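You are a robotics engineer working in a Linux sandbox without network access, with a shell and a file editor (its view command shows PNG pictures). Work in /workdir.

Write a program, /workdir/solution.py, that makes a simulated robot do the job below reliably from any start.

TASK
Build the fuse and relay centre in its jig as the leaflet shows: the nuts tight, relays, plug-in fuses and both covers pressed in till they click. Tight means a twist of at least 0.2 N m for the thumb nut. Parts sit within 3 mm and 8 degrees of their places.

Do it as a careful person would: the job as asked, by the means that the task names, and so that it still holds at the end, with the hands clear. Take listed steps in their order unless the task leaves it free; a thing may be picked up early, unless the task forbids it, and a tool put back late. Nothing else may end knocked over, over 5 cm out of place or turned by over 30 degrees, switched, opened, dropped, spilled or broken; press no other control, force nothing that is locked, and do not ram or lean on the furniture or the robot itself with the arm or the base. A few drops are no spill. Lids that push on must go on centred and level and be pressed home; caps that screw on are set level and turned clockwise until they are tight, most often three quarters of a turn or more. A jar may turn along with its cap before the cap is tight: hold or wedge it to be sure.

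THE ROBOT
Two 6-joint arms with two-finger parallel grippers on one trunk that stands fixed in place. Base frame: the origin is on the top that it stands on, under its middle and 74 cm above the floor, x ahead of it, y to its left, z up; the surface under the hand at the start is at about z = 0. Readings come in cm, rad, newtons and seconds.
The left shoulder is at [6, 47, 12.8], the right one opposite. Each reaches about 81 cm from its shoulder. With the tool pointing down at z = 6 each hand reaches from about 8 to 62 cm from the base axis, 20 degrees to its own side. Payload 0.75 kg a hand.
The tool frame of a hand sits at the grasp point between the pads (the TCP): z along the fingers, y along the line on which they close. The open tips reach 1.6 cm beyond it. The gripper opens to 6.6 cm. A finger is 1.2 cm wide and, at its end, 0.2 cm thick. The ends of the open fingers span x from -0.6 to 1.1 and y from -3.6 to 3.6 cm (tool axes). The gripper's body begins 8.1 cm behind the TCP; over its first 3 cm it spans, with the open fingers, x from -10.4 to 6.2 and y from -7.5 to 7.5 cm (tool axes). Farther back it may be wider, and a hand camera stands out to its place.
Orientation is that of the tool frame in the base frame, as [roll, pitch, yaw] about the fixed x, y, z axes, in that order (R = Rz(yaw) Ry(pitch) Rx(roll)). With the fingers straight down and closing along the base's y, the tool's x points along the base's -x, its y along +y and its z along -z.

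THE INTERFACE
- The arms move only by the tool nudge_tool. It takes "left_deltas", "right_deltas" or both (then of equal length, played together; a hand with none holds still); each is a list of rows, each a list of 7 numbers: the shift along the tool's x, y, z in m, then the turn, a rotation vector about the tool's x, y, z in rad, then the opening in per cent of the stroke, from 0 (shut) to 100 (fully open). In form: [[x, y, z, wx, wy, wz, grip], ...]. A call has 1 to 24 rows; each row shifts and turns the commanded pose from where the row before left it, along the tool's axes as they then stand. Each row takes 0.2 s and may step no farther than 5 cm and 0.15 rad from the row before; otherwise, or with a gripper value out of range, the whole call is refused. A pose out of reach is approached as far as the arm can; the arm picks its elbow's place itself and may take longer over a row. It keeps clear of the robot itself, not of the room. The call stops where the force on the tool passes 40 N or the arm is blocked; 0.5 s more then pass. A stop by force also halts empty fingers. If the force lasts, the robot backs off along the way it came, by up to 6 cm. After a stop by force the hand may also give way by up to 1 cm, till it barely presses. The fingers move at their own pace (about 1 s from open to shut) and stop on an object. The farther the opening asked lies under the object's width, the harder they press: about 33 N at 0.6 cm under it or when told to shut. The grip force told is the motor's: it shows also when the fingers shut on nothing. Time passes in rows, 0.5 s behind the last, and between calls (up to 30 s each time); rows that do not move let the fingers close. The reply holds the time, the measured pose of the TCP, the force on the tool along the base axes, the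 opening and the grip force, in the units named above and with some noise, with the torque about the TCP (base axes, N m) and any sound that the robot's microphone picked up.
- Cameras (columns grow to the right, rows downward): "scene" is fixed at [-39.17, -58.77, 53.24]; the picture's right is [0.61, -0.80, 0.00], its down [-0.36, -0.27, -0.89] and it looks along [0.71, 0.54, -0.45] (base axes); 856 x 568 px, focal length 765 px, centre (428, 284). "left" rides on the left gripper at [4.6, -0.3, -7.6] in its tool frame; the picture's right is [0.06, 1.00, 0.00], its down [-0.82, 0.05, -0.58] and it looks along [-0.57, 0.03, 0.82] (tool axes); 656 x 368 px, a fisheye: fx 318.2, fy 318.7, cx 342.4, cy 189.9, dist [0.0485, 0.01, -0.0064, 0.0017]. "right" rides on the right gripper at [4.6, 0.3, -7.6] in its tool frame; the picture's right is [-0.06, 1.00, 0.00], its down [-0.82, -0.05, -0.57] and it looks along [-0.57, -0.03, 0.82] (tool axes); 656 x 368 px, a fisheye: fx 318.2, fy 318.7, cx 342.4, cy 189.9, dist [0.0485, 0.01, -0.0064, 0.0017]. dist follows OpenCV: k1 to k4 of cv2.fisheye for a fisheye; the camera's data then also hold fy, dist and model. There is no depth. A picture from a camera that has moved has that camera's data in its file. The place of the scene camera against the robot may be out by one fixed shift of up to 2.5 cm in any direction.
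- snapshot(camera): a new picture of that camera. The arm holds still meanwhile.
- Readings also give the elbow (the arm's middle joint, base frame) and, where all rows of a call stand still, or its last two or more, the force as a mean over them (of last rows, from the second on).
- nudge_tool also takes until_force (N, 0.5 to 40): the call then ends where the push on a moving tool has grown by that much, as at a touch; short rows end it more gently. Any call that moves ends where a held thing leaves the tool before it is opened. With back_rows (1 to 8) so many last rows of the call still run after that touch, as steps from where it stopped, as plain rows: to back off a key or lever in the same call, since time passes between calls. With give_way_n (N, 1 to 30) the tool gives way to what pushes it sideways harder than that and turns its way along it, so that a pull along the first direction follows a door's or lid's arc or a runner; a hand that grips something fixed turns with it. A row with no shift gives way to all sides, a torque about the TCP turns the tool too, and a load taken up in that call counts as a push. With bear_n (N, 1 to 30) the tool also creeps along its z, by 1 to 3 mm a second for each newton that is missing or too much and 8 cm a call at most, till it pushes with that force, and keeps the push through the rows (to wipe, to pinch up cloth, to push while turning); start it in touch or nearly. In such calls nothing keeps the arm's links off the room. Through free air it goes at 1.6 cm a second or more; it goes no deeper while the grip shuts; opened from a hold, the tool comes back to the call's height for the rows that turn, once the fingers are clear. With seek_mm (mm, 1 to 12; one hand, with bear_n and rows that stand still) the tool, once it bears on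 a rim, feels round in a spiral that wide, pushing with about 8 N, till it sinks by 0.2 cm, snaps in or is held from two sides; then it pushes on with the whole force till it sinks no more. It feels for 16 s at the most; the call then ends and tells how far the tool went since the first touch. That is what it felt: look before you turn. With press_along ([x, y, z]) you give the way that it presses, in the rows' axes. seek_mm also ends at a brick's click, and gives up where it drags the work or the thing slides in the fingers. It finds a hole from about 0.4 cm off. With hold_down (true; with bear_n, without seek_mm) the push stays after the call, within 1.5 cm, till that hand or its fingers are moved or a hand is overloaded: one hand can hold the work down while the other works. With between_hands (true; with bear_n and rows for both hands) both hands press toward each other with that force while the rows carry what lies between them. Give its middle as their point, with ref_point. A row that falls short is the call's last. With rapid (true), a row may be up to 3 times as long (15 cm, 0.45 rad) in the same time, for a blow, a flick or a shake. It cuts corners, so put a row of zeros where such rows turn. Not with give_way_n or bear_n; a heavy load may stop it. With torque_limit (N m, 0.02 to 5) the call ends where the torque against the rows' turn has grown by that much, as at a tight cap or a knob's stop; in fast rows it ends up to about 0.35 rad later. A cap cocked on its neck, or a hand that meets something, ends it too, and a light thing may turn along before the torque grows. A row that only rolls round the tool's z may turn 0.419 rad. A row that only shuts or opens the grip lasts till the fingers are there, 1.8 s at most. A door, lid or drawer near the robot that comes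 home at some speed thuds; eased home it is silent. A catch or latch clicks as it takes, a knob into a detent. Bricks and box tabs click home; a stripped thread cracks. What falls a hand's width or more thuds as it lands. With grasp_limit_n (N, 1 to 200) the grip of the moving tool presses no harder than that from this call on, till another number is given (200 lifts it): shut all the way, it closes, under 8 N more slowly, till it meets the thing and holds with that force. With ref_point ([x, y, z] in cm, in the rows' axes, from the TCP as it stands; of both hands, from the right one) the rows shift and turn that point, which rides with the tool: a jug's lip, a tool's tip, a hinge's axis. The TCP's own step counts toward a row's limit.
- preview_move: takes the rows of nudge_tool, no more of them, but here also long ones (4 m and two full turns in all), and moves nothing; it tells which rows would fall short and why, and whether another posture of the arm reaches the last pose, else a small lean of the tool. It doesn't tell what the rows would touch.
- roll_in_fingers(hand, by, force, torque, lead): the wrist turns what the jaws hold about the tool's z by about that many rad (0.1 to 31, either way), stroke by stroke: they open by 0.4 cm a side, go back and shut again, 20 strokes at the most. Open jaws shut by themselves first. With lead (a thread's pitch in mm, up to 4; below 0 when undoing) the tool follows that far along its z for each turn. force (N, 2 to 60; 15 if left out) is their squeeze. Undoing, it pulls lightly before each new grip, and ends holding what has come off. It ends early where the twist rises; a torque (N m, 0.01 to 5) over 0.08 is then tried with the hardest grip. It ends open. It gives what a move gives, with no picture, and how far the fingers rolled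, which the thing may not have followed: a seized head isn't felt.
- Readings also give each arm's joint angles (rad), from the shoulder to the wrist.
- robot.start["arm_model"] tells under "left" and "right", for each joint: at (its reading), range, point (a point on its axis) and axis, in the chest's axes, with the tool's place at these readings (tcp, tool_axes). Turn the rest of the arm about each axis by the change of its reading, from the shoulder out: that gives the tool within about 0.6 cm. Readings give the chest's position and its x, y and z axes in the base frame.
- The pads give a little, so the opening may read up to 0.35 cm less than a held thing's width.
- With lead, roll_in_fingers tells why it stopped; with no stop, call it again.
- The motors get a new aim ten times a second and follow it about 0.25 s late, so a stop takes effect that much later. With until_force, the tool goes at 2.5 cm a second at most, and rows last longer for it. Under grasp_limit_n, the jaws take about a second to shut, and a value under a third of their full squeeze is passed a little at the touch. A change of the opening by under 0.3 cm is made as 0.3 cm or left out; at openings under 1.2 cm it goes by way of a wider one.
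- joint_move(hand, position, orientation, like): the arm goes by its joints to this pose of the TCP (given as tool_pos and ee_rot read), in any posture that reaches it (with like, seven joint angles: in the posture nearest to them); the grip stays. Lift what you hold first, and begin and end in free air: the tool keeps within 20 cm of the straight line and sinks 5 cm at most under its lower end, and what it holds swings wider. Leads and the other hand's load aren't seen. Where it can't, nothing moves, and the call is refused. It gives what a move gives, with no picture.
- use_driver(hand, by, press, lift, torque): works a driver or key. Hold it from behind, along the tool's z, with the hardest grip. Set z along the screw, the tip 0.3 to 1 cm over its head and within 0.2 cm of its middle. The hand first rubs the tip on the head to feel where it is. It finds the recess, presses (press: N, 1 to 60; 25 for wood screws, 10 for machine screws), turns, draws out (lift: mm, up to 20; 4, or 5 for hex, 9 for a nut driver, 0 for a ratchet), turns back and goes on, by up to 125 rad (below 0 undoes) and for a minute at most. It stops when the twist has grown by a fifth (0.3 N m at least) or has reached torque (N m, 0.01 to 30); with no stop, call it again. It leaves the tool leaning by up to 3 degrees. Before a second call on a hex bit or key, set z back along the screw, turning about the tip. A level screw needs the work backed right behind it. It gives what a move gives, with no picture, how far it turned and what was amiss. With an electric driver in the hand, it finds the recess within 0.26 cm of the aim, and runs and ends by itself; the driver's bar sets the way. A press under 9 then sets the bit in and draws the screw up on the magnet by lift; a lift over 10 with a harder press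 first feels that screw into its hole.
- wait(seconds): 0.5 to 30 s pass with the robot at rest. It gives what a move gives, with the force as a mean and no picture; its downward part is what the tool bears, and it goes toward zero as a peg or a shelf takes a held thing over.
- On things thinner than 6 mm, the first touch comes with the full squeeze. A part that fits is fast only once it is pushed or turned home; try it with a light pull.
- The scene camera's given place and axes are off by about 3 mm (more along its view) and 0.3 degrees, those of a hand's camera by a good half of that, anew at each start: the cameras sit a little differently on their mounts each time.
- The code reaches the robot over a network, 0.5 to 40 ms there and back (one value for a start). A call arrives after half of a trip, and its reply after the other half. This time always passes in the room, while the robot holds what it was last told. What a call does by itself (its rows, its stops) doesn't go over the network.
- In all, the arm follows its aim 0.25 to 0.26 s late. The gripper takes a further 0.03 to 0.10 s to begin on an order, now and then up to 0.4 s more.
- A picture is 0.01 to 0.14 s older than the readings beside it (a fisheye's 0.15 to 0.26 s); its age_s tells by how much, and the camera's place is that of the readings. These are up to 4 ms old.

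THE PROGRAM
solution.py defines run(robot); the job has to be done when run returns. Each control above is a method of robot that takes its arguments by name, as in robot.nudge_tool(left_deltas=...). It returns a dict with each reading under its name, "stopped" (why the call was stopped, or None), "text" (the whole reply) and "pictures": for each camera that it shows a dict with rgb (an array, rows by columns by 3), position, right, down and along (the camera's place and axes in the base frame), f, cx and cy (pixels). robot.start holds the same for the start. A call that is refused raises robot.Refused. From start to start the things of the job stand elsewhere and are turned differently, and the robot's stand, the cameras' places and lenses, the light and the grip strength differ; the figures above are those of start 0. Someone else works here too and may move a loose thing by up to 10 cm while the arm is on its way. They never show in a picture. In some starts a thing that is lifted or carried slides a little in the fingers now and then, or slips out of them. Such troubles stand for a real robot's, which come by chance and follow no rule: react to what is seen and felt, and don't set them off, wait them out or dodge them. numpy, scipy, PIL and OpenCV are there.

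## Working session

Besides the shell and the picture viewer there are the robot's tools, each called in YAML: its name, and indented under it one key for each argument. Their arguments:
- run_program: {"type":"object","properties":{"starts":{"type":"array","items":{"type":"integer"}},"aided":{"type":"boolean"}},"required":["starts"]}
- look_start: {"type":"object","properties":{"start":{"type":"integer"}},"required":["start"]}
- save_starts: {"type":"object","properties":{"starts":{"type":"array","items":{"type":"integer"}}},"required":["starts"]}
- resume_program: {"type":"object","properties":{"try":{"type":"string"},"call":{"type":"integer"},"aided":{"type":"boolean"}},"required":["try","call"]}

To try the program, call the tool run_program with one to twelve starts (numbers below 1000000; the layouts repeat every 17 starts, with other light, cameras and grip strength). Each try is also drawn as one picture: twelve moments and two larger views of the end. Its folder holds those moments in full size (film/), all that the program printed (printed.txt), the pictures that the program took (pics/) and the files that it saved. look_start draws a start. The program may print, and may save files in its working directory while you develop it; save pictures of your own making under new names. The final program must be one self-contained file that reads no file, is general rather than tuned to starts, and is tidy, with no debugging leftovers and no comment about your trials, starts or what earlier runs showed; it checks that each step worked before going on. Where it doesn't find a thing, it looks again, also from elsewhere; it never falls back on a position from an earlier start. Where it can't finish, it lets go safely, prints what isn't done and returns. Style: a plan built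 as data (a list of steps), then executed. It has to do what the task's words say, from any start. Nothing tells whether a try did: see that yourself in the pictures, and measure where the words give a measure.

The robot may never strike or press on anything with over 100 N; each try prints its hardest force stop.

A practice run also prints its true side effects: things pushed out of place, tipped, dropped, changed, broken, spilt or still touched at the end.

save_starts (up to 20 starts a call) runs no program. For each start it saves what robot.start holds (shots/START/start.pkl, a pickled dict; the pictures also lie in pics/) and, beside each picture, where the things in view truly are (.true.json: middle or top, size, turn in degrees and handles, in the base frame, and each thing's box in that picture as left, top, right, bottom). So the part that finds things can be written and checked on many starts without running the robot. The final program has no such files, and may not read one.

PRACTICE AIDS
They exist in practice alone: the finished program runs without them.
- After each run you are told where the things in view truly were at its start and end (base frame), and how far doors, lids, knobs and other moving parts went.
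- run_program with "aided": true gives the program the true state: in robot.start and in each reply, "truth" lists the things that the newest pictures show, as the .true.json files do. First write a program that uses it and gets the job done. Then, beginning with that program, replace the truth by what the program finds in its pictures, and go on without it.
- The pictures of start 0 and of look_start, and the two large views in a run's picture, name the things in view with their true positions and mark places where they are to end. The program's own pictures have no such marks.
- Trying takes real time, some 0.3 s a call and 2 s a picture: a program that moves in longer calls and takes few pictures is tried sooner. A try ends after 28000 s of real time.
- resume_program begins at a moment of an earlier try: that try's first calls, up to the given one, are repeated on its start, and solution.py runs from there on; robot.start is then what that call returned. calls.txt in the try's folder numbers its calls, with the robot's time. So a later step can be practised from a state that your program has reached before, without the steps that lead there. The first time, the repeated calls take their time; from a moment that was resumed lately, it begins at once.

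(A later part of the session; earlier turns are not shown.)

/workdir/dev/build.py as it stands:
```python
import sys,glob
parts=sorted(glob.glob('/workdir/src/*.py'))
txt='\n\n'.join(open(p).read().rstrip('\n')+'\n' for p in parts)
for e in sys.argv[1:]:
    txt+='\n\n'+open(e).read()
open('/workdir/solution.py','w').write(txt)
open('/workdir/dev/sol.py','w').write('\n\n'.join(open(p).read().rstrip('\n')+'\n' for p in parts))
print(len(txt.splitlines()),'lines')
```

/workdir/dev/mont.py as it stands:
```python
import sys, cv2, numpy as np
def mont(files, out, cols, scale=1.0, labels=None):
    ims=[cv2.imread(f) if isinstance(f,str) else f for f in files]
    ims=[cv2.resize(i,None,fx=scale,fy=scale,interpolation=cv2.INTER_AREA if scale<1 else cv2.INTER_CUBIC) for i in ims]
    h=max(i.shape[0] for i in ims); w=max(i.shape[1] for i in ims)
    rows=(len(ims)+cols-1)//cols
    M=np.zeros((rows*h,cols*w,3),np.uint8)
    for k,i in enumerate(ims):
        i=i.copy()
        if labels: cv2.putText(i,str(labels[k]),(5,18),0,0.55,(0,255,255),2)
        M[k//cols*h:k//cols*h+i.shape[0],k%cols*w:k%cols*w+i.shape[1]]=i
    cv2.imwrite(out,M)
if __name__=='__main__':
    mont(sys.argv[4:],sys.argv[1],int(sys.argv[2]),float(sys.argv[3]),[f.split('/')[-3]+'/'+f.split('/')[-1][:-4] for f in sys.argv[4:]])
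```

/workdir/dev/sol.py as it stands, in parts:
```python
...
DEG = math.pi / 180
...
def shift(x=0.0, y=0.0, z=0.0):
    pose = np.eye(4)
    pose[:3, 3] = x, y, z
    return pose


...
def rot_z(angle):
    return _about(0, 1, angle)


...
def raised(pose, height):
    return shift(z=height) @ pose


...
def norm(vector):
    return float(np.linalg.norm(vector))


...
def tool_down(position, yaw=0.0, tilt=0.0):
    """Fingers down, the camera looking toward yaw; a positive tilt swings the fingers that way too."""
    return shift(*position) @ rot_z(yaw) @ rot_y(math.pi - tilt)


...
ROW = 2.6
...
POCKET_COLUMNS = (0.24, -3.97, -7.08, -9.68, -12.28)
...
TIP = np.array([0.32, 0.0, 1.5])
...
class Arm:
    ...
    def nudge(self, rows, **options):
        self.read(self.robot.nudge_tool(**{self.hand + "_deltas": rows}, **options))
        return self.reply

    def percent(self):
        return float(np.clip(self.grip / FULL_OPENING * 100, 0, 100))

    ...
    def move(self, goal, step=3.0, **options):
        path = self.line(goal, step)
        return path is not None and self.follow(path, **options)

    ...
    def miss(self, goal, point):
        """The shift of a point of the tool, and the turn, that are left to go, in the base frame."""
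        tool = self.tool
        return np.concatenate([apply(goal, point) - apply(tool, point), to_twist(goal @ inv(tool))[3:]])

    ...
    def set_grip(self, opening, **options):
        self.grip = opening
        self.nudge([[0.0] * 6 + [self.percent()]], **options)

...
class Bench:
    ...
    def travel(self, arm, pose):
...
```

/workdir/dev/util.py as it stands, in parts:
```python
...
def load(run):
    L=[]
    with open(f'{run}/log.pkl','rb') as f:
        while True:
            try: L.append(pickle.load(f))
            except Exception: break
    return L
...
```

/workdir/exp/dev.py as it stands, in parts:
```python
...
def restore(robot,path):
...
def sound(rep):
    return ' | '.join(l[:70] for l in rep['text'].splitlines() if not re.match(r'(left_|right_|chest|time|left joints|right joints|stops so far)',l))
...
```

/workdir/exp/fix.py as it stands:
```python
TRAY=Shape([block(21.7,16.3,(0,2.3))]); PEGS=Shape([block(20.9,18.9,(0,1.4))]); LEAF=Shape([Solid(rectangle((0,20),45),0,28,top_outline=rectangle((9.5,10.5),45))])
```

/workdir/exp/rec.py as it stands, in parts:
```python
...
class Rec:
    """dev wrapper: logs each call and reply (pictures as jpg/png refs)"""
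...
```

resume_program:
  try: "010_start0"
  call: 119
  aided: true

```text
start 0: the program ran to its end; ended at 201 s after 34 calls; force stops 0; side effects: none; picture: runs/015_start0/film.png
truly, at the start (base frame, cm): copper busbar middle [37.4, 42.6, 2.0], turned -53.0 degrees; strip fuse middle [18.1, 18.9, 0.7], turned -57.0 degrees; strip fuse middle [43.0, 19.3, 0.7], turned 100.0 degrees; power relay middle [40.2, -13.2, 1.5], turned 21.0 degrees; power relay middle [17.6, -14.7, 1.3], turned -61.0 degrees; micro relay middle [20.9, -5.7, 0.8], turned -111.0 degrees; micro relay middle [9.3, -3.5, 0.8], turned 91.0 degrees; plug-in fuse middle [44.0, -12.0, 0.5], turned 33.0 degrees; plug-in fuse middle [42.6, 6.3, 0.5], turned 58.0 degrees; plug-in fuse middle [40.8, 0.0, 0.5], turned -20.0 degrees; plug-in fuse middle [15.9, -5.3, 0.5], turned -105.0 degrees; plug-in fuse middle [4.8, -21.7, 0.5], turned -119.0 degrees; plug-in fuse middle [35.1, -18.1, 0.5], turned -27.0 degrees; thumb nut middle [41.4, 31.9, 1.9], turned 162.0 degrees; thumb nut middle [33.9, 48.7, 1.1], turned -123.0 degrees; thumb nut middle [9.7, 25.7, 1.1], turned -129.0 degrees
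truly, at the end (base frame, cm): copper busbar middle [37.4, 42.6, 2.0], turned -53.0 degrees; strip fuse middle [18.1, 18.9, 0.7], turned -57.0 degrees; strip fuse middle [43.0, 19.3, 0.7], turned 100.0 degrees; power relay middle [40.2, -13.2, 1.5], turned 21.0 degrees; power relay middle [17.6, -14.7, 1.3], turned -61.0 degrees; micro relay middle [20.9, -5.7, 0.8], turned -111.0 degrees; micro relay middle [9.3, -3.5, 0.8], turned 91.0 degrees; plug-in fuse middle [44.0, -12.0, 0.5], turned 33.0 degrees; plug-in fuse middle [42.6, 6.3, 0.5], turned 58.0 degrees; plug-in fuse middle [40.8, 0.0, 0.5], turned -20.0 degrees; plug-in fuse middle [15.9, -5.3, 0.5], turned -105.0 degrees; plug-in fuse middle [33.2, -6.7, 3.6], turned -90.0 degrees; plug-in fuse middle [35.1, -18.1, 0.5], turned -27.0 degrees; thumb nut middle [41.4, 31.9, 1.9], turned 162.0 degrees; thumb nut middle [33.9, 48.7, 1.1], turned -123.0 degrees; thumb nut middle [9.7, 25.7, 1.1], turned -129.0 degrees
    grip 110 miss [0.023 0.066 0.041 0.    0.002 0.005] F [1.  1.8 8.7] w 2.79 
[([33.3, -6.6, 3.9], 0)]
    pull 111 miss [ 0.066  0.064  0.034  0.007 -0.004  0.005] F [-5.7 -9.7 -3.7] w 2.79 
[([33.2, -6.7, 4.0], 1)]
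    pull 112 miss [ 0.095  0.083  0.022  0.005 -0.005  0.006] F [ 6.5 10.1 -1.1] w 2.79 
[([33.2, -6.7, 4.0], 1)]
    pull 113 miss [ 0.097  0.124 -0.056  0.006 -0.002  0.005] F [-1.   0.8 -9.6] w 2.79 
[([33.2, -6.7, 4.0], 1)]
[([33.2, -6.7, 4.0], 1)]
    down 118 miss [ 0.173  0.027 -0.308 -0.001 -0.005 -0.   ] F [1.1 2.3 3.5] w 0.0 
    down 119 miss [-0.092  0.071 -0.22   0.001  0.007 -0.002] F [1.5 2.1 3. ] w 0.0 
    down 120 miss [ 0.003  0.008 -0.041  0.002 -0.     0.004] F [1.  0.9 3. ] w 0.0 
    down 121 miss [ 0.057 -0.034  0.054 -0.004 -0.001 -0.   ] F [0.2 1.4 7.4] w 0.0 
    push 122 miss [ 0.087 -0.147 -0.09  -0.008 -0.001  0.   ] F [0.6 3.  8.3] w 0.0 
[([33.2, -6.6, 4.0], 3)]
    push 123 miss [ 0.155 -0.213 -0.043 -0.012 -0.001 -0.002] F [-0.5  4.6 16.4] w 0.0 
[([33.2, -6.6, 3.9], 4)]
    push 124 miss [ 0.158 -0.218 -0.034 -0.017  0.002 -0.006] F [-0.4  3.4 17.2] w 0.0 
[([33.2, -6.6, 3.9], 4)]
    push 125 miss [ 0.161 -0.217 -0.037 -0.023  0.004 -0.008] F [-0.5  5.5 20.2] w 0.0 
[([33.2, -6.6, 3.9], 4)]
    push 126 miss [ 0.16  -0.221 -0.039 -0.026  0.004 -0.008] F [-2.7  2.8 21.7] w 0.0 
[([33.2, -6.6, 3.9], 4)]
    push 127 miss [ 0.157 -0.217 -0.043 -0.031  0.004 -0.011] F [-3.8  3.1 22.2] w 0.0 
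[([33.2, -6.6, 3.9], 4)]
    push 128 miss [ 0.171 -0.196 -0.026 -0.037  0.006 -0.013] F [-5.3  3.2 24.9] w 0.0 
[([33.2, -6.6, 3.9], 3)]
    push 129 miss [ 0.173 -0.199 -0.029 -0.038  0.004 -0.013] F [-6.6  2.8 28.6] w 0.0 
[([33.2, -6.6, 3.9], 3)]
    push 130 miss [ 0.125 -0.137  0.068 -0.044  0.006 -0.015] F [-5.9  4.7 28.6] w 0.0 
[([33.2, -6.6, 3.8], 1)]
    push 131 miss [ 0.125 -0.141  0.065 -0.046  0.005 -0.015] F [-7.5  2.1 31.9] w 0.0 
[([33.2, -6.6, 3.8], 1)]
    push 132 miss [ 0.132 -0.137  0.063 -0.05   0.006 -0.016] F [-8.8  2.5 34.5] w 0.0 
[([33.2, -6.6, 3.8], 1)]
    push 133 miss [ 0.13  -0.142  0.059 -0.054  0.005 -0.016] F [-11.2   0.4  39. ] w 0.0 
[([33.2, -6.6, 3.8], 1)]
[([33.2, -6.7, 3.6], 2)]
```

```bash
cd /workdir; export OMP_NUM_THREADS=1 OPENBLAS_NUM_THREADS=1; python3 - <<'E'
import sys,re; sys.path.insert(0,'dev')
from util import *
L=load('runs/015_start0')
for n,name,kw,rep,dt in L[-7:]:
    print(n,name,str(kw)[:200],[l for l in rep.get('text','').splitlines() if not re.match(r'(left_|right_|chest|left joints|right joints)',l)],rep.get('right_tool_pos'),rep.get('right_ft_force'),[(t['centre'],t['tilt']) for t in rep['truth'] if abs(t['centre'][0]-33.3)<.5])
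E
```

```text
130 nudge_tool {'right_deltas': [[-0.0011816929679293222, -0.0015035251928746207, 0.0024494399934396633, 0, 0, 0, 0]]} ['time: 197.1', 'stops so far: 1, the hardest at 41 N'] [33.89, -6.9, 7.1] [-5.9, 4.7, 28.6] [([33.2, -6.6, 3.8], 1)]
131 nudge_tool {'right_deltas': [[-0.0008485566971275951, -0.0010773827191654013, 0.002460708681882394, 0, 0, 0, 0]]} ['time: 197.8', 'stops so far: 1, the hardest at 41 N'] [33.89, -6.9, 7.1] [-7.5, 2.1, 31.9] [([33.2, -6.6, 3.8], 1)]
132 nudge_tool {'right_deltas': [[-0.0008443114753291546, -0.0011156781508080422, 0.0024556339976208224, 0, 0, 0, 0]]} ['time: 198.6', 'stops so far: 1, the hardest at 41 N'] [33.88, -6.91, 7.1] [-8.8, 2.5, 34.5] [([33.2, -6.6, 3.8], 1)]
133 nudge_tool {'right_deltas': [[-0.0008906095232627898, -0.001093722940334191, 0.002454007904862652, 0, 0, 0, 0]]} ['time: 199.3', 'stops so far: 1, the hardest at 41 N'] [33.88, -6.91, 7.1] [-11.2, 0.4, 39.0] [([33.2, -6.6, 3.8], 1)]
134 nudge_tool {'right_deltas': [[-0.001309302655272191, 8.923555238668612e-05, -0.008790266527626685, 0.042728387882388176, 0.008296062912463181, 0.011321684030423688, 0.0], [-0.0013110945733665602, -0.000656573501 ['time: 200.2', 'stops so far: 1, the hardest at 41 N'] [35.22, -8.46, 6.18] [-5.0, -8.2, -2.0] [([33.2, -6.7, 3.6], 2)]
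135 wait {'seconds': 0.5} ['time: 201.2', 'stops so far: 1, the hardest at 41 N'] [35.29, -8.49, 6.17] [-5.6, -7.2, -1.3] [([33.2, -6.7, 3.6], 2)]
136 snapshot {'camera': 'right'} ['taken'] None None [([33.2, -6.7, 3.6], 2)]
```

```bash
cd /workdir; cat > exp/skill2.py <<'E'
def tr(arm,P):
    return [(t['centre'],t['tilt']) for t in arm.reply.get('truth',[]) if 'centre' in t and norm(np.array(t['centre'])-P)<3.5]
def run(robot):
    robot=Rec(robot,True); b,ex=restore(robot,'/workdir/runs/010_start0/ck/102.pkl'); arm=b.arms['right']; part=arm.held; arm.held=None; arm.aim_known=False
    part.pose=b.box.pose@shift(ROW,POCKET_COLUMNS[3],3.9)@rot_z(90*DEG); part.fitted=True; P=part.pose[:3,3]
    def s(tag): print(tag,robot.n,arm.miss(G,TIP).round(2),arm.force,arm.opening,tr(arm,P),sound(arm.reply))
    G=tool_down(P+[0,0,.7],0,0)@shift(-.1,0,-1.44); arm.grip=1.8
    b.travel(arm,raised(G,3))
    for h in (2,1.3,.6,0): arm.move(raised(G,h))
    s('at'); arm.set_grip(0); s('grip')
    for f in (5,10,15,20,25,30):
        arm.nudge([[0.]*6+[arm.percent()]]*8,bear_n=f); s('bear %d'%f)
    arm.nudge([[0.]*6+[arm.percent()]]*8,bear_n=30,seek_mm=2); s('seek')
    for k in range(8):
        arm.nudge([[0,0,-.003,0,0,0,0]]); s('pull')
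    arm.nudge([[0.]*6+[arm.percent()]]*12,bear_n=25,seek_mm=3); s('seek')
E
export OMP_NUM_THREADS=1 OPENBLAS_NUM_THREADS=1; sed -i "s/l\[:70\]/l[:160]/" exp/dev.py; python3 dev/build.py exp/rec.py exp/fix.py exp/dev.py exp/skill2.py
```

```text
1493 lines
```

resume_program:
  try: "010_start0"
  call: 119
  aided: true

```text
start 0: the program ran to its end; ended at 232 s after 24 calls; force stops 0; side effects: fc fuse5 is still touched; picture: runs/016_start0/film.png
truly, at the start (base frame, cm): copper busbar middle [37.4, 42.6, 2.0], turned -53.0 degrees; strip fuse middle [18.1, 18.9, 0.7], turned -57.0 degrees; strip fuse middle [43.0, 19.3, 0.7], turned 100.0 degrees; power relay middle [40.2, -13.2, 1.5], turned 21.0 degrees; power relay middle [17.6, -14.7, 1.3], turned -61.0 degrees; micro relay middle [20.9, -5.7, 0.8], turned -111.0 degrees; micro relay middle [9.3, -3.5, 0.8], turned 91.0 degrees; plug-in fuse middle [44.0, -12.0, 0.5], turned 33.0 degrees; plug-in fuse middle [42.6, 6.3, 0.5], turned 58.0 degrees; plug-in fuse middle [40.8, 0.0, 0.5], turned -20.0 degrees; plug-in fuse middle [15.9, -5.3, 0.5], turned -105.0 degrees; plug-in fuse middle [4.8, -21.7, 0.5], turned -119.0 degrees; plug-in fuse middle [35.1, -18.1, 0.5], turned -27.0 degrees; thumb nut middle [41.4, 31.9, 1.9], turned 162.0 degrees; thumb nut middle [33.9, 48.7, 1.1], turned -123.0 degrees; thumb nut middle [9.7, 25.7, 1.1], turned -129.0 degrees
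truly, at the end (base frame, cm): copper busbar middle [37.4, 42.6, 2.0], turned -53.0 degrees; strip fuse middle [18.1, 18.9, 0.7], turned -57.0 degrees; strip fuse middle [43.0, 19.3, 0.7], turned 100.0 degrees; power relay middle [40.2, -13.2, 1.5], turned 21.0 degrees; power relay middle [17.6, -14.7, 1.3], turned -61.0 degrees; micro relay middle [20.9, -5.7, 0.8], turned -111.0 degrees; micro relay middle [9.3, -3.5, 0.8], turned 91.0 degrees; plug-in fuse middle [44.0, -12.0, 0.5], turned 33.0 degrees; plug-in fuse middle [42.6, 6.3, 0.5], turned 58.0 degrees; plug-in fuse middle [40.8, 0.0, 0.5], turned -20.0 degrees; plug-in fuse middle [15.9, -5.3, 0.5], turned -105.0 degrees; plug-in fuse middle [33.0, -6.8, 3.4], turned -90.0 degrees; plug-in fuse middle [35.1, -18.1, 0.5], turned -27.0 degrees; thumb nut middle [41.4, 31.9, 1.9], turned 162.0 degrees; thumb nut middle [33.9, 48.7, 1.1], turned -123.0 degrees; thumb nut middle [9.7, 25.7, 1.1], turned -129.0 degrees
at 109 [ 0.2  -0.05  0.02 -0.   -0.    0.  ] [0.1 2.6 2.4] 1.78 [([33.3, -6.7, 3.9], 0)] 
grip 110 [ 0.14 -0.03  0.07 -0.01 -0.    0.  ] [0.9 1.7 7.4] 0.79 [([33.2, -6.7, 3.9], 1)] 
bear 5 111 [ 0.14 -0.03  0.07 -0.01 -0.   -0.  ] [0.4 0.1 6.9] 0.79 [([33.2, -6.7, 3.9], 1)] 
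bear 10 112 [ 0.14 -0.07  0.11 -0.01 -0.   -0.  ] [ 0.4  0.6 10.2] 0.78 [([33.2, -6.7, 3.9], 0)] 
bear 15 113 [ 0.15 -0.05  0.12 -0.01  0.   -0.  ] [-1.5 -0.2 15.6] 0.78 [([33.3, -6.7, 3.9], 1)] 
bear 20 114 [ 0.17 -0.07  0.14 -0.01  0.   -0.  ] [-2.8 -2.8 22.5] 0.78 [([33.2, -6.7, 3.9], 1)] 
bear 25 115 [ 0.24 -0.12  0.25 -0.02  0.01 -0.  ] [-5.3 -5.7 28.9] 0.79 [([33.2, -6.7, 3.8], 2)] 
bear 30 116 [ 0.26 -0.17  0.65 -0.02  0.01 -0.  ] [-6.4 -7.1 34.6] 0.79 [([33.2, -6.6, 3.4], 2)] heard: snap
seek 117 [ 0.25 -0.14  0.67 -0.01  0.01  0.01] [4.3 2.9 7.2] 0.78 [([33.2, -6.6, 3.4], 2)] the right tool went since the first touch: [-0.01, -0.01, -0.01]
pull 118 [ 0.32 -0.1   0.68 -0.01  0.    0.  ] [-0.9 -4.3 -0.5] 0.78 [([33.1, -6.7, 3.4], 2)] 
pull 119 [ 0.33 -0.1   0.69 -0.01  0.    0.  ] [ 6.3  5.6 -0.3] 0.78 [([33.1, -6.7, 3.4], 2)] 
pull 120 [ 0.34 -0.01  0.67 -0.    0.    0.  ] [ 4.6  2.1 -2.7] 0.78 [([33.1, -6.7, 3.4], 2)] 
pull 121 [ 0.36  0.01  0.56  0.   -0.    0.  ] [ 3.9  0.4 -7.8] 0.78 [([33.0, -6.8, 3.5], 1)] 
pull 122 [ 0.38 -0.01  0.35  0.   -0.01  0.01] [ 1.6 -0.2 -5.4] 0.78 [([33.0, -6.8, 3.7], 1)] 
pull 123 [ 0.42 -0.04  0.24  0.   -0.01  0.  ] [ 4.5  0.7 -8.9] 0.78 [([33.0, -6.8, 3.8], 1)] 
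pull 124 [ 0.42 -0.01  0.12  0.01 -0.01  0.  ] [ 4.2  0.8 -9.7] 0.78 [([33.0, -6.7, 4.0], 1)] 
pull 125 [ 0.42 -0.02 -0.08  0.01 -0.01  0.  ] [  5.    2.9 -10.7] 0.78 [([33.0, -6.7, 4.2], 1)] 
seek 126 [ 0.38  0.01  0.64 -0.03  0.01 -0.  ] [-5.4 -7.4 19.8] 0.79 [([33.0, -6.8, 3.4], 2)] the right tool went since the first touch: [0.0, -0.03, -0.1]
```

```bash
cd /workdir; wc -l src/*.py exp/*.py dev/*.py; ls runs
```

```text
   162 src/10_geom.py
    98 src/20_view.py
   288 src/30_shapes.py
    74 src/40_things.py
   116 src/45_kinds.py
   187 src/50_arm.py
    93 src/60_calib.py
    39 src/65_recognise.py
    84 src/70_bench.py
    46 src/72_startup.py
   107 src/75_plan.py
   102 src/80_skills.py
    53 exp/collect1.py
    41 exp/collect2.py
    35 exp/collect3.py
    23 exp/dev.py
     1 exp/fix.py
    27 exp/rec.py
    39 exp/skill1.py
    16 exp/skill2.py
    16 exp/sysid.py
    17 exp/sysid2.py
    46 dev/armfit.py
    34 dev/ba.py
    68 dev/ba0.py
    27 dev/babox.py
    24 dev/babox2.py
    29 dev/bacover.py
    54 dev/baparts.py
     8 dev/build.py
     7 dev/ctl.py
    21 dev/gfit.py
    14 dev/mont.py
    38 dev/mos.py
    32 dev/replay.py
  1418 dev/sol.py
    19 dev/state.py
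    16 dev/tcal.py
    10 dev/tplan.py
    53 dev/util.py
  3582 total
002_start1
003_start0
004_start0
005_start0
005_start17
005_start34
005_start4
006_start17
007_start1
008_start0
008_start11
008_start12
008_start13
008_start15
008_start2
008_start3
008_start5
008_start6
008_start7
008_start8
008_start9
009_start0
010_start0
011_start0
011_start4
012_start0
013_start0
014_start0
015_start0
016_start0
```

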